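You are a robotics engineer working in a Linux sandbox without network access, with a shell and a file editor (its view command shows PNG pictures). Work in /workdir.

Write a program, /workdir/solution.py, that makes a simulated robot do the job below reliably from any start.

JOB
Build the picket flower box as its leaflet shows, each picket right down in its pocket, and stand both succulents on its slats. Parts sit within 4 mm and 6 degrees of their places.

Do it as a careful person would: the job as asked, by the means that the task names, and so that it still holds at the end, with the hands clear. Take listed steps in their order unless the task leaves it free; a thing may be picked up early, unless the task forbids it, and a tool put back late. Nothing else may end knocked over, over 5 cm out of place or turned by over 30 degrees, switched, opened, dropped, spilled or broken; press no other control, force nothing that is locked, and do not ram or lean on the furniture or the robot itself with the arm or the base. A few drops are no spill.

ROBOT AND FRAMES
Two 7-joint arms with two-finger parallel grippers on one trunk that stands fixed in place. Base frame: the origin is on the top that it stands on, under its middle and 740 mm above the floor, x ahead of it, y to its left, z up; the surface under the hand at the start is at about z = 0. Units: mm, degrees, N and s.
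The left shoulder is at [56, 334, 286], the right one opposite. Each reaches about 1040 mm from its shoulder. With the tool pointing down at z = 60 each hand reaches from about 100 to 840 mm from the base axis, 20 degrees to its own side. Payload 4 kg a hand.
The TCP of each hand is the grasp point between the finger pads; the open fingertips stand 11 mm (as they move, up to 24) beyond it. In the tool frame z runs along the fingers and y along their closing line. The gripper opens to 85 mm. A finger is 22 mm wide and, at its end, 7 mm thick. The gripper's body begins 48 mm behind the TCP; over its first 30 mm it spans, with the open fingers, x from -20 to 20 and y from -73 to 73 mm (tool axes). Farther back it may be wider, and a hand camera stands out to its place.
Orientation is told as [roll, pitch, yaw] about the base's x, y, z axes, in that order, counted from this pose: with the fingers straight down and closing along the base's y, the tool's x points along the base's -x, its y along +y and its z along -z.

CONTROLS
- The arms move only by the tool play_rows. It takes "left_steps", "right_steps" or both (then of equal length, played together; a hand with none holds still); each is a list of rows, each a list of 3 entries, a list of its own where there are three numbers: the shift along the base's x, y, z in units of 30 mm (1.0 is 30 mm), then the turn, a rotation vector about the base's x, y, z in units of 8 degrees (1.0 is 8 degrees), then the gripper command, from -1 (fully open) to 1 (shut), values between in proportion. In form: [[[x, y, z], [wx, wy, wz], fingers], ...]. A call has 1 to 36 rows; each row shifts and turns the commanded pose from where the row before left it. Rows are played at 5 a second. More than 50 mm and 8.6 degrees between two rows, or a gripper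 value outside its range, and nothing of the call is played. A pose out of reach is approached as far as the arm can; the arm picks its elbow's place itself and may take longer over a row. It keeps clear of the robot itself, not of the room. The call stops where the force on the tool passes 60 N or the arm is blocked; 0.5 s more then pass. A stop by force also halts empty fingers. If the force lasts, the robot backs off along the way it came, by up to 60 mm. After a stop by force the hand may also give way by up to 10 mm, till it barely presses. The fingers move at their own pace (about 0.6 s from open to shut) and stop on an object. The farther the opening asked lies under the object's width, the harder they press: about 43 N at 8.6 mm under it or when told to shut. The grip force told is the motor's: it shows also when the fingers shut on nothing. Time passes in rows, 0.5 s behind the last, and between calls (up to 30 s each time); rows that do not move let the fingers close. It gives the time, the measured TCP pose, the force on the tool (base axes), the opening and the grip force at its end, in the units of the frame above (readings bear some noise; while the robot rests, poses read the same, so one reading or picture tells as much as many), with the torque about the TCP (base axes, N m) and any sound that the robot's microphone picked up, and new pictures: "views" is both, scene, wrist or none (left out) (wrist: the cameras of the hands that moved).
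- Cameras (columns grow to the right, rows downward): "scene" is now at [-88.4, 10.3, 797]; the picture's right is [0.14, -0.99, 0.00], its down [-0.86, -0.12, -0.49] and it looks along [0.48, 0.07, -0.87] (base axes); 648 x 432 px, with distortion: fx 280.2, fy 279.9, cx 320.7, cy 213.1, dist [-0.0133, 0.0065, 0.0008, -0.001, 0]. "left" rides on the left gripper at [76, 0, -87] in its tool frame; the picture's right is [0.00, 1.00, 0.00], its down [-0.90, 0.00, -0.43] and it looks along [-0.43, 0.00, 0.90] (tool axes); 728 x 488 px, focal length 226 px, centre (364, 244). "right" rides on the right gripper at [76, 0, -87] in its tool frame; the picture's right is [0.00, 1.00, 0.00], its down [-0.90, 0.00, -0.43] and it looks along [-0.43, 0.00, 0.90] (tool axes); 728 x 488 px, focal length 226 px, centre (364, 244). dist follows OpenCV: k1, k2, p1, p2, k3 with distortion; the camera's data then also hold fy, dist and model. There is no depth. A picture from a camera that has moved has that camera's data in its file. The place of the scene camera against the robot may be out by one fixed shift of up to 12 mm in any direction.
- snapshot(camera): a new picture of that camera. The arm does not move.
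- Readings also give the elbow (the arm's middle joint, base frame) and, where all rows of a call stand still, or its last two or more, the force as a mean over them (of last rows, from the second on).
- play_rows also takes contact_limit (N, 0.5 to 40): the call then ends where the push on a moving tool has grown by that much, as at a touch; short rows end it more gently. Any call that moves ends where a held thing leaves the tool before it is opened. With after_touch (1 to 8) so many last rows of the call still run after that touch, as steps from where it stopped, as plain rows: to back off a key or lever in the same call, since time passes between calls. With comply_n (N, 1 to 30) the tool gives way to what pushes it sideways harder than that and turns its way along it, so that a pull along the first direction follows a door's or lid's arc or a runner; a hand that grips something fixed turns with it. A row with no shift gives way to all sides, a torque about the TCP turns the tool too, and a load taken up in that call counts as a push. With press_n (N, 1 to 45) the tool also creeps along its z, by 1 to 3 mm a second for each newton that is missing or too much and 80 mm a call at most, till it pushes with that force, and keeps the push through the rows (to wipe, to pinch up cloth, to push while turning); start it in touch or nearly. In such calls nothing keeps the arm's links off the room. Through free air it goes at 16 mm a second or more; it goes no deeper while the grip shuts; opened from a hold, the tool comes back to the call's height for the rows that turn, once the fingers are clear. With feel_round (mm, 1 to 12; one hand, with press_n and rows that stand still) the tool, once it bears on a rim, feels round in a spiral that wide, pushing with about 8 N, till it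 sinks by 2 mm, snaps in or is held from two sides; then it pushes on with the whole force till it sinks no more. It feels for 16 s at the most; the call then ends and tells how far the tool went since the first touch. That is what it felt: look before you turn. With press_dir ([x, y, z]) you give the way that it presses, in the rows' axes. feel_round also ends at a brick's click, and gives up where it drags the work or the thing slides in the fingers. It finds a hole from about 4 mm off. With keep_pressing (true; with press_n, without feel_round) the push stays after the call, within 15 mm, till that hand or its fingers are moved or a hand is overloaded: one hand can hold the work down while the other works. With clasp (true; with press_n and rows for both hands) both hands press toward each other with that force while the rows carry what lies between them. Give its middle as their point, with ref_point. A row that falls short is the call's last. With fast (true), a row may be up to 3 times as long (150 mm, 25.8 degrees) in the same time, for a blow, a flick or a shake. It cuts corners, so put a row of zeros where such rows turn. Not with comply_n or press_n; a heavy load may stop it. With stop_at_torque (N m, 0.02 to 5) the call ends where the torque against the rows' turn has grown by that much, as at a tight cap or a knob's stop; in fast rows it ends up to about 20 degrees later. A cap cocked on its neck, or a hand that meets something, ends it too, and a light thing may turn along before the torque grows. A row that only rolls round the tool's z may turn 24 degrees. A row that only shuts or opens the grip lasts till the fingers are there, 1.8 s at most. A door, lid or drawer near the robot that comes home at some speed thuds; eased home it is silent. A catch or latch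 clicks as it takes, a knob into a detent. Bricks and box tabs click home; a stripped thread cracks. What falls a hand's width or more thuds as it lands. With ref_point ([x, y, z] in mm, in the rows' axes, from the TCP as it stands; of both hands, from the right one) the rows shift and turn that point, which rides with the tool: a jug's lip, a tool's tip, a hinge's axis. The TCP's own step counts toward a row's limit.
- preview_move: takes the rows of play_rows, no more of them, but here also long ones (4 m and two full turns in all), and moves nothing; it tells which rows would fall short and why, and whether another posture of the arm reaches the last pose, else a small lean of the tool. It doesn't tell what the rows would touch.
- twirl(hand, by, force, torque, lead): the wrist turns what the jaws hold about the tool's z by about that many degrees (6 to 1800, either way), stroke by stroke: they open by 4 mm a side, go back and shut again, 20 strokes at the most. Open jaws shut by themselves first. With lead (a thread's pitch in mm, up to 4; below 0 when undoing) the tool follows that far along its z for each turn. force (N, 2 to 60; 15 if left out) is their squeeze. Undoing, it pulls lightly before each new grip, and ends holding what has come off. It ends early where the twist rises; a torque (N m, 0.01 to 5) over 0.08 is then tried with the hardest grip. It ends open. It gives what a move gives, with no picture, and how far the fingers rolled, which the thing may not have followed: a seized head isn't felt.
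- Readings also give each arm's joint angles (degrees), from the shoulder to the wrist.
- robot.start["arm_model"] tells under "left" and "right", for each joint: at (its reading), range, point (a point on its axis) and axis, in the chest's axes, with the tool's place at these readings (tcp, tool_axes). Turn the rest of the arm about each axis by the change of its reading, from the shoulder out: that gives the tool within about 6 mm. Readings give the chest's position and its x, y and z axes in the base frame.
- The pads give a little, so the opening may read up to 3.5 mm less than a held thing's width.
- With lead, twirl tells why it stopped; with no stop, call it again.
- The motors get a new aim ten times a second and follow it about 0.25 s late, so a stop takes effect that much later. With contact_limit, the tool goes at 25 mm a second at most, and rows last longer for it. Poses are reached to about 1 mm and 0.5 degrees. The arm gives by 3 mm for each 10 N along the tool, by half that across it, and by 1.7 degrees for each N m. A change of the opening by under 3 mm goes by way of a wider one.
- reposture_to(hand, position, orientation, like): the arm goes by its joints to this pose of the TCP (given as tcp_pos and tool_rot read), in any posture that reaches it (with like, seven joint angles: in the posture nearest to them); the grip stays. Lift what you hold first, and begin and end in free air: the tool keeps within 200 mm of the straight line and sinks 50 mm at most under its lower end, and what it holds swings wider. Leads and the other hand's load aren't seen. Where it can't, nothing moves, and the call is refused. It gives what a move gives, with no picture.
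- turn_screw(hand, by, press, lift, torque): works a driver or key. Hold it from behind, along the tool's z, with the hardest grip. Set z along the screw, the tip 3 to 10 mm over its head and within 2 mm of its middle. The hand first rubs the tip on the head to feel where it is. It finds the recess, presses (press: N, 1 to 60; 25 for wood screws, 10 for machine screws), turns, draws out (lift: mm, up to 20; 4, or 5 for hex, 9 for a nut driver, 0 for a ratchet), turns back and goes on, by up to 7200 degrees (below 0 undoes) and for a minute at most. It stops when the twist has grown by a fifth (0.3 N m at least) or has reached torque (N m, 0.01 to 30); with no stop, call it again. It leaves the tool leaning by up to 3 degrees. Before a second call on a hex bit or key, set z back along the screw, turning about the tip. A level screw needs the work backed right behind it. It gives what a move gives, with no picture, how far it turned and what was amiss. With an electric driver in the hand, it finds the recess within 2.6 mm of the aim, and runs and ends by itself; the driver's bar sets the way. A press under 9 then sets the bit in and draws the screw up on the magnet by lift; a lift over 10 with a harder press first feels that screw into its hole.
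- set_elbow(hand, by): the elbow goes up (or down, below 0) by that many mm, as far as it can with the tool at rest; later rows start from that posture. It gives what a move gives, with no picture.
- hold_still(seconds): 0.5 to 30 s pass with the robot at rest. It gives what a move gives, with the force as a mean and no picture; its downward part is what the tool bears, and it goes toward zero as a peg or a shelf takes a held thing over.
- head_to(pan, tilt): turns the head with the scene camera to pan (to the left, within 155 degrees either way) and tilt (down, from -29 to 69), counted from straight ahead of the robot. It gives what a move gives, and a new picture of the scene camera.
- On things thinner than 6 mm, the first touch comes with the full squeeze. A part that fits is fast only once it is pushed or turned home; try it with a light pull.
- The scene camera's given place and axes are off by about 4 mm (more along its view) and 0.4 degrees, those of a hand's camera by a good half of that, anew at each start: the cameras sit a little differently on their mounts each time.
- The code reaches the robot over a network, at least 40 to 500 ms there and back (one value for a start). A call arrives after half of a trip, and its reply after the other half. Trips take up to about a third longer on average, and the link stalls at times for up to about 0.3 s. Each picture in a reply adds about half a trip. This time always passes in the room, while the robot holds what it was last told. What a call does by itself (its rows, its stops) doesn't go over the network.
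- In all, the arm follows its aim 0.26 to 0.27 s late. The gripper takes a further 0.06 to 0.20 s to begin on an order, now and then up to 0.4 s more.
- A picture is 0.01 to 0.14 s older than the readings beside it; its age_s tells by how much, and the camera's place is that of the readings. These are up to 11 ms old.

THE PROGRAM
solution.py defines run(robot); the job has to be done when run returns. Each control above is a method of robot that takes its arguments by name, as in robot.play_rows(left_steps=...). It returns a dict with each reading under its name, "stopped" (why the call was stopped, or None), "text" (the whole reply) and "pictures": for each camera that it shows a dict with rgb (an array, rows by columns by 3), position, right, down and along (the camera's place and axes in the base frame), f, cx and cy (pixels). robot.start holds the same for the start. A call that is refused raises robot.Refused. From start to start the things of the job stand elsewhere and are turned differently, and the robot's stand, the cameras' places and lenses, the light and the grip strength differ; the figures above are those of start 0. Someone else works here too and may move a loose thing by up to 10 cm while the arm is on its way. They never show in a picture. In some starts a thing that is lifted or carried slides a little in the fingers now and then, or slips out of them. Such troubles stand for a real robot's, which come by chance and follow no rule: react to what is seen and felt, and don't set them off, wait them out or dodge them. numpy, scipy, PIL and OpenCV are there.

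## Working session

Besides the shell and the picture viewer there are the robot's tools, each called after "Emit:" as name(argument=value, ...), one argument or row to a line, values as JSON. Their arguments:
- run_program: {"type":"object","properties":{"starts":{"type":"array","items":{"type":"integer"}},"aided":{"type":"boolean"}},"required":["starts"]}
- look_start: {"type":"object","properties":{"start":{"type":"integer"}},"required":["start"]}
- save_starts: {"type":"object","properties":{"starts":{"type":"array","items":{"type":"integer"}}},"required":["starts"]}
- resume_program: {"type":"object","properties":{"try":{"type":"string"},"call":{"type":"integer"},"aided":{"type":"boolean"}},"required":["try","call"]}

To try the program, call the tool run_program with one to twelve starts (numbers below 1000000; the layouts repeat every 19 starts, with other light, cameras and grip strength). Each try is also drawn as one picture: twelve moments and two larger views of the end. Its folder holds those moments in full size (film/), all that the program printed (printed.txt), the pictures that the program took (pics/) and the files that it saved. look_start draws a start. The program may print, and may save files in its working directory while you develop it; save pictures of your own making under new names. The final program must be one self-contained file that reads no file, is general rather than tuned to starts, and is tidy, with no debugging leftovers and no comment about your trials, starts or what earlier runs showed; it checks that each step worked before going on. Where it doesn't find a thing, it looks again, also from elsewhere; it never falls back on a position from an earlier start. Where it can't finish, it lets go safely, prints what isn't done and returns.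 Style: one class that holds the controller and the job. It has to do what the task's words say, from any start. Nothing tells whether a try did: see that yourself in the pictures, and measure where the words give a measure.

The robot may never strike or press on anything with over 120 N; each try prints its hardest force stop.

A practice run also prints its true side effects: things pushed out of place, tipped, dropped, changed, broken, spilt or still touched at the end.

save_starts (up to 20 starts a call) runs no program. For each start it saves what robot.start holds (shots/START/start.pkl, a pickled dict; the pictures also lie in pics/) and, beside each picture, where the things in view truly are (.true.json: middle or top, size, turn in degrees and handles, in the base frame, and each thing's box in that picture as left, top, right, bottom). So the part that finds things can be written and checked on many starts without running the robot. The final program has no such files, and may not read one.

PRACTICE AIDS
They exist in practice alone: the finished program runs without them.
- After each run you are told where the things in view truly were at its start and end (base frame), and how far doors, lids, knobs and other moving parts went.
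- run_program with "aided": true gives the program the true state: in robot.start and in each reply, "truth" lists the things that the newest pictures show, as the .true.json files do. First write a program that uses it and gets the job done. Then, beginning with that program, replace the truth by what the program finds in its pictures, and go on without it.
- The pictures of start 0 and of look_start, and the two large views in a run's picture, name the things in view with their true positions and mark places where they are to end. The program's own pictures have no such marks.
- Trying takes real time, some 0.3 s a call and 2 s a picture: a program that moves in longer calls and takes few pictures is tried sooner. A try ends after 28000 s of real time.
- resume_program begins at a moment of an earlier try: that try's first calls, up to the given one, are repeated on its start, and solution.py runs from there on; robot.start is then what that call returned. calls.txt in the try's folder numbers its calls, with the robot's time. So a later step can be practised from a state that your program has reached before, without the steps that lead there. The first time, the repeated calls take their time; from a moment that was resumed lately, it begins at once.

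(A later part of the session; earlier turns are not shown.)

```bash
cd /workdir && ls runs | tail -20 && wc -l src/*.py && cat dev/tr.sh && dev/tr.sh 021_start113 376 404
```

```text
020_start70
020_start72
020_start74
020_start75
020_start83
020_start88
020_start90
020_start94
021_start107
021_start109
021_start113
021_start76
021_start77
021_start78
021_start79
021_start81
021_start84
021_start86
021_start92
021_start93
  304 src/a_geometry.py
  217 src/b_models.py
  355 src/c_vision.py
  931 src/d_job.py
 1807 total
#!/bin/bash
# tr.sh run from to
awk -v a=$2 -v b=$3 '{n=$1; if(n=="!!") n=$2; if(n+0>=a && n+0<=b) print}' /workdir/runs/$1/trace.txt | grep -v 'judge(' | grep -v 'changed by as much' | sed -e 's/  */ /g' -e 's/-> None//' -e 's/\[ /[/g' -e 's/\. / /g' -e 's/\.\]/]/g' -e 's/-0\([] ]\)/0\1/g' -e 's/sink(\([a-z]*\), \[[^]]*\],/sink(/' | cut -c1-${4:-200}
 376 confirm(<pot [-122 -515.3 19.6 -61.1 61.1 74.1] L>, [view51]) -> True <pot [-121.8 -515.5 19.6 -61.1 61.1 74.1] L>
 376 spot(pot, [view51], [[arr, [4, 4, 0, 0, 0, 4]], [arr, [4, 4, 0, 0, 0, 0]], [arr, [4, 4, 0, 0, 0, 4]]], <pot [-122 -515.3 19.6 -61.1 61.1 74.1] L>) -> <pot [-121.8 -515.5 19.6 -61.1 61.1 74.1] L> 
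 376 detour(<pot [-121.8 -515.5 19.6 -61.1 61.1 74.1] L>, seat(pot [0 -40 80])) -> move(left <pot [-121.8 -515.5 19.6 -61.1 61.1 74.1] L> cost 151 grip [36.8 0 36.8 0 -135 0 ] open 74/74 to [-122 -520
 376 pick(move(left <pot [-121.8 -515.5 19.6 -61.1 61.1 74.1] L> cost 151 grip [36.8 0 36.8 0 -135 0 ] open 74/74 to [-122 -520 0 0 0 -105])) -> True gap 55.3 cpu3
 376 travel(left, [-121.8 -464.4 94.9 107.9 -107.9 33 ], 74.50)  q[72 60 -14 59 8 28 9]
 376 travel(right, [23.8 -440.1 340 180 -0.2 0 ], 85.00)  q[-22 -1 0 102 0 80 22]
 382 confirm(<pot [-121.8 -515.5 19.6 -61.1 61.1 74.1] L>, [view52]) -> True <pot [-120.5 -516.7 19.6 -61.1 61.1 74.2] L>
 382 spot(pot, [view52], [[arr, [4, 4, 0, 0, 0, 4]], [arr, [4, 4, 0, 0, 0, 0]], [arr, [4, 4, 0, 0, 0, 4]]], <pot [-121.8 -515.5 19.6 -61.1 61.1 74.1] L>) -> <pot [-120.5 -516.7 19.6 -61.1 61.1 74.2] L
 387 put(left, seat(pot [-122 -520 0]), [-122 -520 0 0 0 -105]) -> True 
 387 travel(left, [-122 -520.1 75.9 115.5 88.6 -47.6])  q[74 68 2 50 -50 31 -112]
 390 track_load(left, view53)  [36.2 0 38 0 -135.2 0 ]
 390 track_frame(view53)  [315.9 0.8 0 0 0 0 ]
 392 sink( -12, 1.20, 4) -> 0.21 off [0.3 -0.2] F [-0.3, -0.6, 0.3] T [0.03, 0.0, 0.01]
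 393 release(left, 74.50)  
 396 confirm(<pot [-122 -520 0 0 0 -105] R>, [view54]) -> True <pot [-121.3 -518.9 0 0 0 -105 ] R>
 396 spot(pot, [view54], [[arr, [4, 4, 0, 0, 0, 0]], [arr, [4, 4, 0, 0, 0, 0]], [arr, [4, 4, 0, 0, 0, 4]]], <pot [-122 -520 0 0 0 -105] R>) -> <pot [-121.3 -518.9 0 0 0 -105 ] R> 
 396 pick(move(right <pot [-121.3 -518.9 0 0 0 -105 ] R> cost 73 grip [13.5 0 50.2 -159.8 -66.2 21 ] open 74/74 to [0 -40 80 0 0 -15])) RAISED no free way for the left hand
 396 travel(right, [-121.3 -518.9 107.4 -148.4 85.7 19.5], 74.50) RAISED no free way for the left hand
 396 travel(left, [24.1 440 340 180 0 0 ], 85.00) RAISED no free way for the left hand
 397 travel(left, [24.1 440 340 180 0 0 ], 85.00) RAISED no free way for the left hand
 397 recover()  
 399 pick(move(right <pot [-121.3 -518.9 0 0 0 -105 ] R> cost 74 grip [13.5 0 50.2 -134.8 -103.5 17.8] open 74/74 to [0 -40 80 0 0 -45])) RAISED no free way for the left hand
 399 travel(right, [-121.3 -518.9 107.4 -168.8 45.2 22.2], 74.50) RAISED no free way for the left hand
 399 travel(left, [24.1 440 340 180 0 0 ], 85.00) RAISED no free way for the left hand
 399 recover()  
 401 pick(move(right <pot [-121.3 -518.9 0 0 0 -105 ] R> cost 76 grip [13.5 0 50.2 -175 -23 23 ] open 74/74 to [0 -40 80 0 0 15])) RAISED no free way for the left hand
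 401 travel(right, [-121.3 -518.9 107.4 -119.3 119.3 15.7], 74.50) RAISED no free way for the left hand
 401 travel(left, [24.1 440 340 180 0 0 ], 85.00) RAISED no free way for the left hand
 401 recover()  
 403 pick(move(right <pot [-121.3 -518.9 0 0 0 -105 ] R> cost 80 grip [13.5 0 50.2 -102 -132.9 13.4] open 74/74 to [0 -40 80 0 0 -75])) RAISED no free way for the left hand
 403 travel(right, [-121.3 -518.9 107.4 178.5 0 -23.5], 74.50) RAISED no free way for the left hand
 403 travel(left, [24.1 440 340 180 0 0 ], 85.00) RAISED no free way for the left hand
 403 recover()  
 403 pick(move(right <pot [-121.3 -518.9 0 0 0 -105 ] R> cost 83 grip [-13.5 0 50.2 21.6 163.7 2.8] open 74/74 to [0 -40 80 0 0 165])) RAISED no free way for the left hand
 403 travel(right, [-121.3 -518.9 107.4 -148.4 -85.7 -19.5], 74.50) RAISED no free way for the left hand
 403 travel(left, [24.1 440 340 180 0 0 ], 85.00) RAISED no free way for the left hand
 403 recover()  
 403 pick(move(right <pot [-121.3 -518.9 0 0 0 -105 ] R> cost 83 grip [13.5 0 50.2 175 -23 -23 ] open 74/74 to [0 -40 80 0 0 45])) RAISED no free way for the left hand
 403 travel(right, [-121.3 -518.9 107.4 -83.3 144.3 11 ], 74.50) RAISED no free way for the left hand
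 403 travel(left, [24.1 440 340 180 0 0 ], 85.00) RAISED no free way for the left hand
 403 recover()  
 403 pick(move(right <pot [-121.3 -518.9 0 0 0 -105 ] R> cost 84 grip [-13.5 0 50.2 -148.4 85.7 -19.5] open 74/74 to [0 -40 80 0 0 30])) RAISED no free way for the left hand
 403 travel(right, [-121.3 -518.9 107.4 21.6 -163.7 2.8], 74.50) RAISED no free way for the left hand
 403 travel(left, [24.1 440 340 180 0 0 ], 85.00) RAISED no free way for the left hand
 403 recover()  
 403 pick(move(right <pot [-121.3 -518.9 0 0 0 -105 ] R> cost 103 grip [13.5 0 50.2 -159.8 -66.2 21 ] open 74/74 to [0 -40 80 0 0 -15])) RAISED no free way for the left hand
 403 travel(right, [-121.3 -518.9 107.4 -148.4 85.7 19.5], 74.50) RAISED no free way for the left hand
 403 travel(left, [24.1 440 340 180 0 0 ], 85.00) RAISED no free way for the left hand
 403 recover()  
 403 pick(move(right <pot [-121.3 -518.9 0 0 0 -105 ] R> cost 104 grip [13.5 0 50.2 -134.8 -103.5 17.8] open 74/74 to [0 -40 80 0 0 -45])) RAISED no free way for the left hand
 403 travel(right, [-121.3 -518.9 107.4 -168.8 45.2 22.2], 74.50) RAISED no free way for the left hand
 403 travel(left, [24.1 440 340 180 0 0 ], 85.00) RAISED no free way for the left hand
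 403 recover()  
 403 pick(move(right <pot [-121.3 -518.9 0 0 0 -105 ] R> cost 106 grip [13.5 0 50.2 -175 -23 23 ] open 74/74 to [0 -40 80 0 0 15])) RAISED no free way for the left hand
 403 travel(right, [-121.3 -518.9 107.4 -119.3 119.3 15.7], 74.50) RAISED no free way for the left hand
 403 travel(left, [24.1 440 340 180 0 0 ], 85.00) RAISED no free way for the left hand
 403 recover()  
 403 pick(move(right <pot [-121.3 -518.9 0 0 0 -105 ] R> cost 110 grip [13.5 0 50.2 -102 -132.9 13.4] open 74/74 to [0 -40 80 0 0 -75])) RAISED no free way for the left hand
 403 travel(right, [-121.3 -518.9 107.4 178.5 0 -23.5], 74.50) RAISED no free way for the left hand
 403 travel(left, [24.1 440 340 180 0 0 ], 85.00) RAISED no free way for the left hand
 403 recover()  
 403 pick(move(right <pot [-121.3 -518.9 0 0 0 -105 ] R> cost 113 grip [-13.5 0 50.2 21.6 163.7 2.8] open 74/74 to [0 -40 80 0 0 165])) RAISED no free way for the left hand
 403 travel(right, [-121.3 -518.9 107.4 -148.4 -85.7 -19.5], 74.50) RAISED no free way for the left hand
 403 travel(left, [24.1 440 340 180 0 0 ], 85.00) RAISED no free way for the left hand
 403 recover()  
 403 pick(move(right <pot [-121.3 -518.9 0 0 0 -105 ] R> cost 113 grip [13.5 0 50.2 175 -23 -23 ] open 74/74 to [0 -40 80 0 0 45])) RAISED no free way for the left hand
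 403 travel(right, [-121.3 -518.9 107.4 -83.3 144.3 11 ], 74.50) RAISED no free way for the left hand
 403 travel(left, [24.1 440 340 180 0 0 ], 85.00) RAISED no free way for the left hand
 403 recover()  
 403 pick(move(right <pot [-121.3 -518.9 0 0 0 -105 ] R> cost 114 grip [-13.5 0 50.2 -148.4 85.7 -19.5] open 74/74 to [0 -40 80 0 0 30])) RAISED no free way for the left hand
 403 travel(right, [-121.3 -518.9 107.4 21.6 -163.7 2.8], 74.50) RAISED no free way for the left hand
 403 travel(left, [24.1 440 340 180 0 0 ], 85.00) RAISED no free way for the left hand
 403 recover()  
403 travel(left, [24.1 440 340 180 0 0 ], 85.00) RAISED no free way for the left hand
```

```bash
cd /workdir && cat src/d_job.py | sed -n 1,520p
```

```text
# ---------------------------------------------------------------- the controller and the job

# Likely errors of a pose (x, y, z, then the turns about them), by the way in which the part rests.
LEVEL, ROUND = (4, 4, 0, 0, 0, 4), (4, 4, 0, 0, 0, 0)
SLOTTED, TUMBLED = (1.5, 1.5, 0, 1.5, 1.5, 0.7), (4, 4, 4, 4, 4, 4)
# Where a part is tried, one after the other, when it meets a rim: along it, across it, and turned.
TRIALS = ((0, 0, 0), (0, 0, 0), (0, 0, 0), (1.2, 0, 0), (-1.2, 0, 0), (0, 1.2, 0), (0, -1.2, 0), (0, 0, 0.9),
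          (2.4, 0, 0), (-2.4, 0, 0), (0, 0, -0.9), (1.2, 1.2, 0), (-1.2, -1.2, 0), (1.2, -1.2, 0), (-1.2, 1.2, 0))
TOLERANCE = {**dict.fromkeys(KINDS, 3.0), "pot": 2.5}
NAMES = {"green": "green picket", "pine": "pine picket", "white": "white picket", "slat": "slat", "pot": "succulent"}


class FlowerBox:
    """Drives the robot and does the job. Poses are kept in the coordinates of the box's frame.

    A step that fails raises RuntimeError; the job then lets go, looks again and tries anew.
    """

    def __init__(self, robot):
        self.robot = robot
        self.troubles = (RuntimeError, ValueError, robot.Refused)
        self.state = robot.start
        self.site = {}  # the frame's pose in the base frame, as each camera and its arm measure it
        self.mount = {camera: np.eye(4) for camera in (*SIDE, "scene")}
        self.wood = {}  # the frame's colour in each camera
        self.opening = dict.fromkeys(SIDE, FULL_OPENING)
        self.fixed = BENCH + MODELS["frame"]["bodies"] + SURROUNDINGS
        self.seats = leaflet_seats()
        self.parts = []
        self.hand = None  # the hand that is out of its parking place
        self.held = None  # the part in that hand
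        self.in_hand = np.eye(4)
        self.way_back = []  # the last way that a hand took, backwards
        self.setbacks = []  # hands with tool poses at which taking or putting a part has failed
        self.doubted = []  # poses at which a close look did not make out the part that was expected

    # ------------------------------------------------------------ what is where

    def tool(self, hand):
        pose = shift(*self.state[hand + "_tcp_pos"])
        pose[:3, :3] = Rotation.from_euler("xyz", self.state[hand + "_tool_rot"], degrees=True).as_matrix()
        return inv(self.site[hand]) @ pose @ DOWN

    def gap(self, hand):
        return self.state[hand + "_finger_gap"]

    def room(self, hand, tool):
        return joint_room(hand, self.site[hand] @ tool)

    def arm(self, hand):
        """Solids of an arm as it stands: its four links, then the gripper."""
        site, tool = self.site[hand], self.tool(hand)
        ends = moved(inv(site), arm_line(hand, site @ tool, self.state[hand + "_elbow"]))
        return [tube(a, b) for a, b in zip(ends, ends[1:])] + posed(gripper(round(self.gap(hand))), tool)

    def solids(self, but=None):
        """Everything on the table, except for the given part and the one in the hand."""
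        return self.fixed + [body for part in self.parts if part is not but and part is not self.held
                             and not part["lost"] for body in solids_of(part["kind"], part["pose"])]

    def standing(self, height, but):
        """What rises above a height, the feet of the arms included."""
        return [body for body in self.solids(but) if body["high"][2] > height] + [self.arm(hand)[0] for hand in SIDE]

    def obstacles(self, hand, but=None):
        """What a hand must keep off, and the same in stacked form for its arm; the other hand is parked."""
        other = OTHER[hand]
        site, parked = self.site[other], self.parking(other)
        ends = moved(inv(site), arm_line(other, site @ parked, posture(other, site @ parked)[1]))
        bodies = self.solids(but) + [tube(a, b) for a, b in zip(ends, ends[1:])] + posed(gripper(85), parked)
        return bodies, stacked(bodies)

    def clearance(self, hand, tool, opening, obstacles, limit=8.0):
        """Least distance of a gripper from the obstacles; negative too where its arm comes near them."""
        site = self.site[hand]
        ends = moved(inv(site), arm_line(hand, site @ tool, posture(hand, site @ tool)[1]))
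        line = np.vstack([along(a, b, 35.0) for a, b in zip(ends[1:], ends[2:])] + [ends[2:]])
        shape = gripper_stack(round(opening))
        play = np.where(np.linalg.norm(line - tool[:3, 3], axis=1) < WRIST_TO_TCP + 1, 6, 20)
        if (distances(line, obstacles[1]) < LINK_RADIUS + play).any() \
                or crowds_column(moved(site @ tool, shape["points"])):
            return -1.0
        return gap_between(shape, tool, obstacles[0], limit)

    def parking(self, hand):
        pose = self.site[hand] @ shift(y=440 * SIDE[hand])
        return inv(self.site[hand]) @ shift(340, pose[1, 3], 340) @ spin("z", 180) @ DOWN

    # ------------------------------------------------------------ moving

    def follow(self, hand, poses, **options):
        """Moves a hand through poses and lets it settle. Tells whether it ended at a touch."""
        finger = 1 - 2 * self.opening[hand] / FULL_OPENING
        path = [self.site[hand] @ pose for pose in (self.tool(hand), *poses)]
        rows = [[((b[:3, 3] - a[:3, 3]) / 30).tolist(), (turn_between(a, b) / 8).tolist(), finger]
                for a, b in zip(path, path[1:] + path[-1:] * 2)]
        rows.append(rows[-1])
        for first in range(0, len(rows), 36):
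            self.state = self.robot.play_rows(**{hand + "_steps": rows[first:first + 36]}, **options)
            stopped = self.state["stopped"]
            if self.held and self.gap(hand) < self.held["width"] - 6:
                self.held.update(pose=self.tool(hand) @ self.in_hand, lost=True)
                self.held = None
                raise RuntimeError("the part slipped out of the fingers")
            if stopped and "contact_limit" in options:
                return True
            if stopped:
                raise RuntimeError("the arm was stopped: " + str(stopped))
        if np.linalg.norm((self.site[hand] @ self.tool(hand) - path[-1])[:3, 3]) > 12:
            raise RuntimeError("the arm fell short of its aim")
        return False

    def glide(self, hand, target, step=20.0, **options):
        return self.follow(hand, paced(straight(self.tool(hand), target), step), **options)

    def lift(self, hand, height, step=20.0, **options):
        return self.glide(hand, shift(z=height) @ self.tool(hand), step, **options)

    def aim(self, hand, target, point=(0, 0, 0), tolerance=0.35):
        """Goes to a pose and corrects until a point of the tool frame stands true."""
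        for _ in range(5):
            tool = self.tool(hand)
            error = moved(target, point) - moved(tool, point)
            askew = np.abs(turn_between(tool, target)).max() > 0.55
            if not askew and np.abs(error[:2]).max() < tolerance and abs(error[2]) < max(tolerance, 1):
                return
            gain = 0.6 if np.linalg.norm(error) < 1.5 else 1.0
            self.glide(hand, target if askew else shift(*gain * error) @ tool, 10.0)

    def set_fingers(self, hand, opening):
        self.opening[hand] = opening
        self.follow(hand, [self.tool(hand)])

    def route(self, hand, start, target, opening, obstacles, load=None):
        """The lowest free way between two poses: straight up, across by an even turn of the joints, straight down.

        load is the kind of a held part with its pose in the hand. Gives the way up and the rest, or None.
        """
        site, shape = self.site[hand], gripper_stack(round(opening))["points"]
        if load:
            carried = MODELS[load[0]]["stack"]
            shape = np.vstack([shape, moved(load[1], carried["points"])])

        def is_free(tool, margin):
            return self.clearance(hand, tool, opening, obstacles, margin + 1) > margin and not (
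                load and (gap_between(carried, tool @ load[1], obstacles[0], margin + 5) < margin + 4
                          or crowds_arm(hand, site @ tool, moved(site @ tool @ load[1], carried["points"]))))

        for margin in (14.0, 6.0):
            high = [start, target]
            for height in range(100, 341, 20):
                raised = [shift(z=max(0.0, height - moved(pose, shape)[:, 2].min())) @ pose for pose in (start, target)]
                high = [new if self.room(hand, new) > margin / 2 - 11 else old for new, old in zip(raised, high)]
                first, last = (posture(hand, site @ pose)[0] for pose in high)
                across = paced(lambda share: inv(site) @ tool_at(hand, first + share * (last - first)), 30.0)
                if all(is_free(tool, margin) for tool in high + across):
                    return paced(straight(start, high[0]), 25.0), across + paced(straight(high[1], target), 25.0)
        return None

    def travel(self, hand, target, opening=None):
        """Takes a hand to a pose, after the other one has made way."""
        if self.hand not in (None, hand):
            self.park()
        self.hand = hand
        way = self.route(hand, self.tool(hand), target, self.gap(hand) if opening is None else opening,
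                         self.obstacles(hand), self.held and (self.held["kind"], self.in_hand))
        if not way and self.way_back and not self.held:
            self.retreat(hand)
            return self.travel(hand, target, opening)
        if not way:
            raise RuntimeError("no free way for the " + hand + " hand")
        self.way_back = way[1][::-1]
        if opening is not None:
            self.opening[hand] = min(self.opening[hand], opening)
        self.follow(hand, way[0])
        if abs(self.state[hand + "_joint angles"][2]) > 50 and self.tool(hand)[2, 3] > 250 and not self.held:
            self.reposture(hand, self.tool(hand))
        if opening is not None:
            self.opening[hand] = opening
        self.follow(hand, way[1])

    def retreat(self, hand):
        """Takes an empty hand back along the way it came."""
        way, self.way_back = self.way_back, []
        nearest = np.argmin([np.abs((pose - self.tool(hand))[:3] * (100, 100, 100, 1)).sum() for pose in way])
        self.follow(hand, paced(straight(self.tool(hand), way[nearest]), 20.0) + way[nearest:])

    def park(self):
        if self.hand:
            self.travel(self.hand, self.parking(self.hand), FULL_OPENING)
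            if abs(self.state[self.hand + "_joint angles"][2]) > 30:
                self.reposture(self.hand, self.parking(self.hand))
            self.hand, self.way_back = None, []

    def reposture(self, hand, target):
        """Goes to a pose in free air by the joints, so that the elbow ends up high."""
        pose = self.site[hand] @ target
        angles = Rotation.from_matrix((pose @ DOWN)[:3, :3]).as_euler("xyz", degrees=True)
        self.state = self.robot.reposture_to(hand=hand, position=pose[:3, 3].tolist(), orientation=angles.tolist(),
                                             like=posture(hand, pose)[0].tolist())

    # ------------------------------------------------------------ seeing

    def look(self, camera):
        """A new view from a camera, posed in the frame's coordinates."""
        screens = [body for hand in SIDE for body in self.arm(hand)[:1 if hand == camera else None]]
        if camera in SIDE:
            screens += posed(gripper(round(self.gap(camera)))[:-3], self.tool(camera))
        view = make_view(self.robot.snapshot(camera=camera)["pictures"][camera], screens)
        view["pose"] = inv(self.site[camera]) @ view["given"] @ self.mount[camera]
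        view["wood"] = self.wood.get(camera)
        return view

    def look_down(self, point, height=290.0, hand=None, yaws=range(0, 360, 30)):
        """A picture from a hand's camera held right over a point, in a list that is empty if none gets there."""
        options = []
        for candidate, yaw in itertools.product([hand] if hand else SIDE, yaws):
            tool = shift(point[0], point[1], height) @ spin("z", yaw) @ DOWN @ shift(x=-60)
            room = self.room(candidate, tool)
            if room > 0:
                span = np.linalg.norm(moved(self.site[candidate], tool[:3, 3]) - SHOULDER[candidate])
                options.append((span / 10 - min(room, 25) - 15 * (candidate == self.hand), candidate, tool))
        for _, candidate, tool in sorted(options, key=lambda option: option[0]):
            if self.route(candidate, self.parking(candidate), tool, FULL_OPENING, self.obstacles(candidate)) \
                    and self.clearance(candidate, tool, FULL_OPENING, self.obstacles(candidate), 20.0) >= 20:
                self.travel(candidate, tool, FULL_OPENING)
                return [self.look(candidate)]
        return []

    def find_bench(self):
        """Finds the board and the frame on it with the head's camera."""
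        seeds = grid_poses([np.eye(4)], np.arange(150, 500, 10), np.arange(-320, 321, 10), np.arange(-32, 33, 4))
        for pan, tilt in ((0, 60), (20, 55), (-20, 55), (0, 45)):
            self.state = self.robot.head_to(pan=pan, tilt=tilt)
            view = make_view(self.robot.snapshot(camera="scene")["pictures"]["scene"])
            for pose in locate(MODELS["board"], seeds, [view], (5, 5, 0, 0, 0, 2))[:4]:
                pose, support, seen = fit(MODELS["frame"], pose, [view], [], (8, 8, 8, 0, 0, 2),
                                          reaches=(3, 2, 1.5, 1.5))
                wood = np.median(skin_colours(view, MODELS["frame"], pose, []), axis=0)
                board = np.median(skin_colours(view, MODELS["board"], pose, []), axis=0)
                if support > 0.7 and seen > 0.5 and (wood - board) @ (1, -1, 0) > 0.08:
                    self.site = {"scene": pose, **dict.fromkeys(SIDE, shift(z=-pose[2, 3]) @ pose)}
                    self.wood["scene"] = wood
                    return
        raise RuntimeError("the frame was not found")

    def find_leaflet(self):
        """Adds the leaflet, which stands behind the board, and the head's post to what must not be touched."""
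        seeds = grid_poses([np.eye(4)], np.arange(310, 350, 5), np.arange(-300, 301, 5), np.arange(-6, 7, 2))
        pose = locate(MODELS["leaflet"], seeds, [self.look("scene")], (2, 3, 0, 0, 0, 1))[0]
        post = posed([turned([(50, 0), (50, 900)], spacing=30.0)], inv(self.site["scene"]))
        self.fixed = self.fixed + solids_of("leaflet", shift(BOARD_X[1] + 108, pose[1, 3])) + post

    def calibrate(self, hand):
        """Measures the frame and the mount of a hand's camera, from views a quarter turn apart.

        Each view by itself shows the frame shifted by the mount's error, which turns with the hand.
        """
        frame, views, sightings = MODELS["frame"], [], []
        offsets = np.arange(-39, 40, 3)
        seeds = grid_poses([shift(z=z) for z in (-10, -5, 0, 5, 10)], offsets, offsets, (-3, -1, 1, 3))
        for height, yaw in ((230, 0), (190, 90), (190, 180), (210, 135), (190, 45), (250, 90), (220, 0), (230, 180)):
< truncated lines 264-274 >
...3, :3]] for view in views])
            x, y, *error = np.linalg.lstsq(slopes, np.hstack([pose[:3, 3] for pose in sightings]), rcond=None)[0]
            fitted = [{**view, "pose": view["pose"] @ shift(*error)} for view in views]
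            pose, support, _ = fit(frame, placed(sightings[0], (x, y, 0)), fitted, [], (5, 5, 0, 0, 0, 2),
                                   camera_spread=(2, 2, 4, 0.3, 0.3, 0.3))
            if support > 0.94 - 0.03 * len(views):
                self.mount[hand] = inv(fitted[0]["given"]) @ self.site[hand] @ fitted[0]["pose"]
                self.site[hand] = self.site[hand] @ pose
                self.wood[hand] = np.median(np.vstack([skin_colours(view, frame, pose, []) for view in fitted]), axis=0)
                return [{**view, "pose": inv(pose) @ view["pose"], "wood": self.wood[hand]} for view in fitted]
        raise RuntimeError("the " + hand + " camera did not find the frame")

    def track_frame(self, view):
        """Corrects where the frame is taken to be; it has a little play on the board."""
        parts = [body for part in self.parts if not part["lost"] for body in solids_of(part["kind"], part["pose"])]
        pose, support, seen = fit(MODELS["frame"], np.eye(4), [view], parts, (0.5, 0.5, 0, 0, 0, 0.2),
                                  reaches=(2.5, 1.5, 1.5))
        if support > 0.7 and seen > 0.15:
            pose = straight(np.eye(4), pose)(0.6)
            self.site = {camera: site @ pose for camera, site in self.site.items()}
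            view["pose"] = inv(pose) @ view["pose"]

    def track_load(self, hand, view):
        """Corrects the held part's pose in the fingers, where it may have slid. A height just felt counts for more."""
        kind, tool = self.held["kind"], self.tool(hand)
        pose = tool @ self.in_hand
        if self.held["width"] == PICKET_THICKNESS:
            if self.in_hand[2, 2] < -0.75:
                seen = picket_ends(kind, pose, view, tool, 0.12 if self.held["felt"] else 0.02)
                pose = seen if np.linalg.norm((seen - pose)[:3, 3]) > 3 else straight(pose, seen)(0.5)
            pose = fit(MODELS[kind], pose, [view], [], (0, 0.3, 0, 0, 0, 0), tool, (2, 1.5))[0]
        else:
            thing = MODELS["slat core" if kind == "slat" else kind]
            if kind == "slat":
                thing = {**thing, "edges": thing["edges"][on_outline(thing["edges"], moved(inv(self.in_hand), CAMERA))]}
            fits = []
            for slide, x in itertools.product((0, 4, 8, 12), (0, -5, 5)):
                seen, support, _ = fit(thing, shift(z=-slide) @ tool @ shift(x) @ self.in_hand, [view], [],
                                       (1.5, 0.3, 1.5, 0, 2, 0.2), tool)
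                step = (seen - pose)[:3, 3]
                cost = 0.025 * np.linalg.norm(step[:2]) + (0.05 if self.held["felt"] else 0.01) * abs(step[2])
                if support > 0.5:
                    fits.append((support - cost + (0.6 * rim_contrast(view, seen) if kind == "pot" else 0), seen))
            seen = max(fits, key=lambda result: result[0], default=(0, pose))[1]
            slight = kind == "pot" and np.linalg.norm((seen - pose)[:3, 3]) < 3
            pose = straight(pose, seen)(0.6) if slight else seen
        self.in_hand = inv(tool) @ pose
        self.held.update(pose=pose, felt=False)

    def spot(self, kind, views, families, but=None):
        """The likeliest new part of a kind in the views, or None; families holds seed poses with their spread."""
        thing, others, hits = MODELS[kind], self.solids(but), []
        whole, maps = stacked(others), evidence(thing, views, others)
        for seeds, spread in families:
            wide = len(seeds) > 1 and spread != SLOTTED
            if wide:
                seeds = seeds[tinted(middle_of(kind, seeds), maps, 41 if kind == "pot" else 5)]
            if wide or len(seeds) > 1:
                seeds = seeds[distances(middle_of(kind, seeds), whole) > 3]
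            if wide and spread == LEVEL:
                seeds = every_way(kind, seeds)
            for seed in search(thing, seeds, maps, np.multiply(spread, 1.2)) if wide and len(seeds) else seeds:
                pose, support, tint = match(kind, seed, spread, views, others)
                if support < 0.55 or tint < 0.3 or overlaps(kind, pose, whole):
                    continue
                mark = support + merit_of(thing, pose[None], maps, 400)[0]
                if mark > (0.6 if not wide else 1.05 if kind in PICKET_LENGTH else 0.8):
                    odds = 0.1 * (spread == SLOTTED) if spread != TUMBLED else \
                        -0.15 if is_propped(kind, pose, others) else -0.5
                    hits.append({"mark": mark + odds, "edges": support + 0.3 * odds,
                                 "seed": seed, "pose": pose, "spread": spread})
        if not hits:
            return None
        best = max(hits, key=lambda hit: hit["mark"])
        # Colour is weak in shade, so the edges decide among the fits to one and the same part.
        rivals = [hit for hit in hits
                  if np.linalg.norm(middle_of(kind, hit["pose"]) - middle_of(kind, best["pose"])) < 7]
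        best = max(rivals, key=lambda hit: hit["edges"] + 0.1 * hit["mark"])
        if kind == "slat" and best["pose"][2, 2] < -0.1:
            best["pose"] = best["pose"] @ shift(z=SLAT_THICKNESS) @ spin("x", 180)
        return {"kind": kind, "lost": False, "seat": None, **{key: best[key] for key in ("pose", "seed", "spread")}}

    def resting_places(self, kind, centre, radius, but=None):
        """Seed poses of a part that stands in a slot or pocket, or rests on something level, near a point."""
        xs, ys = (np.arange(max(c - radius, low + 20), min(c + radius, high - 20), 8.0)
                  for c, (low, high) in zip(centre, (TABLE_X, TABLE_Y)))
        families, ground = [], relief(self.solids(but))
        for attitude in resting(kind):
            seeds = grid_poses([attitude], xs, ys, [0])
            heights = ground(middle_of(kind, seeds))
            seeds[:, 2, 3] += heights
            families.append((seeds[heights < 85], ROUND if kind == "pot" and lean(attitude) < 1 else LEVEL))
        if kind != "pot":
            slots = [place for place in self.seats if place["depth"] and (place["kind"] == "slat") == (kind == "slat")]
            families.append((np.array([slot["pose"] for slot in slots + rack_seats(kind) * (kind != "slat")]), SLOTTED))
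        return families

    def tumbled_places(self, kind, centre, but):
        """Seed poses of a part that lies anyhow on other things, near a point."""
        count, points = 200000, MODELS[kind]["edges"][:50, :3]
        seeds = np.tile(np.eye(4), (count, 1, 1))
        seeds[:, :3, :3] = Rotation.random(count, random_state=2).as_matrix()
        seeds[:, :2, 3] = centre[:2] + np.random.default_rng(2).normal(0, 75, (count, 2)) \
            - middle_of(kind, seeds)[:, :2]
        ground = relief(self.solids(but))
        for batch in np.array_split(seeds, 20):
            spots = points @ batch[:, :3, :3].transpose(0, 2, 1) + batch[:, None, :3, 3]
            batch[:, 2, 3] = np.quantile(ground(spots) - spots[..., 2], 0.94, axis=1)
        return [(seeds[middle_of(kind, seeds)[:, 2] < 190], TUMBLED)]

    def survey(self):
        """Calibrates both hands and takes stock of all the parts."""
        views = []
        for hand in ("right", "left"):
            views += self.calibrate(hand)[1:2]
            views += self.look_down((40, 320 * SIDE[hand]), hand=hand, yaws=[-90 * SIDE[hand]])
        self.park()
        views.append(self.look("scene"))
        for kind in sorted((place["kind"] for place in self.seats), key=KINDS.index):
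            families = [(np.array([slot["pose"] for slot in rack_seats(kind)]), SLOTTED)] if kind in PICKET_LENGTH \
                else self.resting_places(kind, (0, 0), 700)
            self.parts.append(self.spot(kind, views, families) or missing(kind))

    def hunt(self, part):
        """Looks for a lost part from four sides, first where it was last, then all over the table."""
        kind = part["kind"]
        last = middle_of(kind, part["pose"])[:2]
        regions = np.array([(0, 0), (0, -380), (0, 380), (-200, -180), (-200, 180)])
        for centre in [last, *regions[np.linalg.norm(regions - last, axis=1) > 10]]:
            views = []
            for offset in ((-70, 90), (70, 90), (70, -90), (-70, -90), (0, 0)):
                views += self.look_down(centre + offset) if len(views) < 4 else []
            families = self.resting_places(kind, centre, 240, part) + self.tumbled_places(kind, centre, part)
            found = len(views) > 1 and self.spot(kind, views, families, part)
            if found:
                part.update(found)
                return
        self.parts = [other for other in self.parts if other is not part]
        raise RuntimeError("a " + NAMES[kind] + " was not found")

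    def confirm(self, part, views):
        """Measures a part anew. Tells whether it is still about where it was; else it counts as lost."""
        kind, before, spread = part["kind"], part["pose"], part["spread"]
        start = part["seed"] if spread == SLOTTED else before
        families = [(start[None], spread)]
        if spread in (LEVEL, ROUND):
            families += self.resting_places(kind, middle_of(kind, before)[:2], 130, part)
        found = self.spot(kind, views, families, part)
        if not found or not self.is_at(found, before, 6.0, 8.0):
            loosened = np.maximum(spread, (0, 0, kind == "pot", 0, 0, 0))
            pose, support, tint = match(kind, start, loosened, views, self.solids(part))
            if support > (0.72 if kind == "pot" else 0.82) and tint > 0.25:
                found = {"pose": pose, "lost": False}
        part.update(found or {"lost": True})
        part["lost"] = part["lost"] or not self.is_at(part, before, 6.0, 8.0)
        return not part["lost"]

    @staticmethod
    def is_at(part, pose, distance, angle):
        kind = part["kind"]
        askew = np.degrees(np.arccos(np.clip(part["pose"][:3, 2] @ pose[:3, 2], -1, 1))) if kind == "pot" else \
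            min(np.linalg.norm(turn_between(part["pose"], pose @ twin)) for twin in SYMMETRIES[kind])
        return np.linalg.norm(middle_of(kind, part["pose"]) - middle_of(kind, pose)) < distance and askew < angle

    # ------------------------------------------------------------ planning

    @staticmethod
    def way_out(tool):
        """The direction nearest to straight up in which the fingers slide off what lies between them."""
        way = UP - tool[:3, 1] * tool[2, 1]
        return way / np.linalg.norm(way)

    def stances(self, hand, kind, pose, grip):
        """Tool poses within the arm's reach that hold a part at a pose by a grip, the easiest first."""
        out = []
        for twin in SYMMETRIES[kind]:
            tool = pose @ twin @ grip["pose"]
            if tool[2, 2] > -0.1 or abs(tool[2, 1]) > 0.6:
                continue
            room = self.room(hand, tool)
            if room > 0 and min(self.room(hand, shift(z=z) @ tool) for z in (70, 150)) > -2:
                span = np.linalg.norm(moved(self.site[hand], tool[:3, 3]) - SHOULDER[hand])
                failures = sum(which == hand and np.abs((failed - tool)[:3] * (40, 40, 40, 1)).max() < 14
                               for which, failed in self.setbacks)
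                out.append((0.8 * lean(tool) + 100 * abs(tool[2, 1]) + 1.5 * max(0, 15 - room) + 0.04 * span
                            + 30 * failures ** 2, tool))
        return sorted(out, key=lambda stance: stance[0])

    def free_stance(self, hand, stances, width, obstacles):
        """The best of the stances that open fingers can enter and leave: its cost, tool pose and opening."""
        best = None
        for cost, tool in stances:
            if best and cost > best[0]:
                break
            for play, penalty in ((18, 0), (9, 12)):
                least = 6.0
                for out, opening in ((0, width), *((out, width + play) for out in (0, 12, 25, 40, 60, 85, 110, 140))):
                    at = shift(*out * self.way_out(tool)) @ tool
                    least = min(least, self.clearance(hand, at, opening, obstacles, 6.0))
                    if least < 1.0:
                        break
                total = cost + penalty + 5 * (6 - least)
                if least >= 1.0 and (not best or total < best[0]):
                    best = (total, tool, width + play)
        return best

    def show_pose(self, part, place, target):
        """Where a carried part is measured before it goes down: over bare board, and above what stands near."""
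        height = place["depth"] + 24
        if place["aside"].any():
            near = [body["high"][2] for body in self.solids(part) if body["high"][2] < 250
                    and (np.abs((body["low"] + body["high"])[:2] / 2 - target[:2, 3]) < 75).all()]
            height = max([height, *(top + 22 - target[2, 3] for top in near)])
        return shift(*place["aside"] + height * UP) @ target

    def transfer(self, part, start, place, memo):
        """The best way for one hand to take a part from a pose to a seat, or None."""
        kind, options, best = part["kind"], [], None

        def recall(work, hand, index, pose):
            key = (work, hand, index, pose.tobytes())
            if key not in memo:
                grip = GRIPS[kind][index]
                if hand not in memo:
                    memo[hand] = self.obstacles(hand, part)
                memo[key] = self.stances(hand, kind, pose, grip) if work == "reach" else \
                    self.free_stance(hand, recall("reach", hand, index, pose), grip["width"], memo[hand])
            return memo[key]

        for hand, (index, grip) in itertools.product(SIDE, enumerate(GRIPS[kind])):
            take = (grip["exact"] or not place["depth"]) and recall("reach", hand, index, start)
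            leave = take and recall("reach", hand, index, place["pose"])
            if leave:
                extra = grip["cost"] + 4 * (hand != self.hand)
                options.append((extra + take[0][0] + leave[0][0], extra, hand, index))
        for least, extra, hand, index in sorted(options):
            if best and least > best["cost"]:
                break
            take = recall("free", hand, index, start)
            leave = take and recall("free", hand, index, place["pose"])
            if not leave or (best and extra + take[0] + leave[0] >= best["cost"]):
                continue
            grip, width = inv(start) @ take[1], GRIPS[kind][index]["width"]
            target = leave[1] @ inv(grip)
            show = self.show_pose(part, place, target) @ grip
            over = self.over({**part, "pose": start}, *take[1:])
            if self.room(hand, show) > -2 and self.route(hand, self.parking(hand), over, take[2], memo[hand]) \
```

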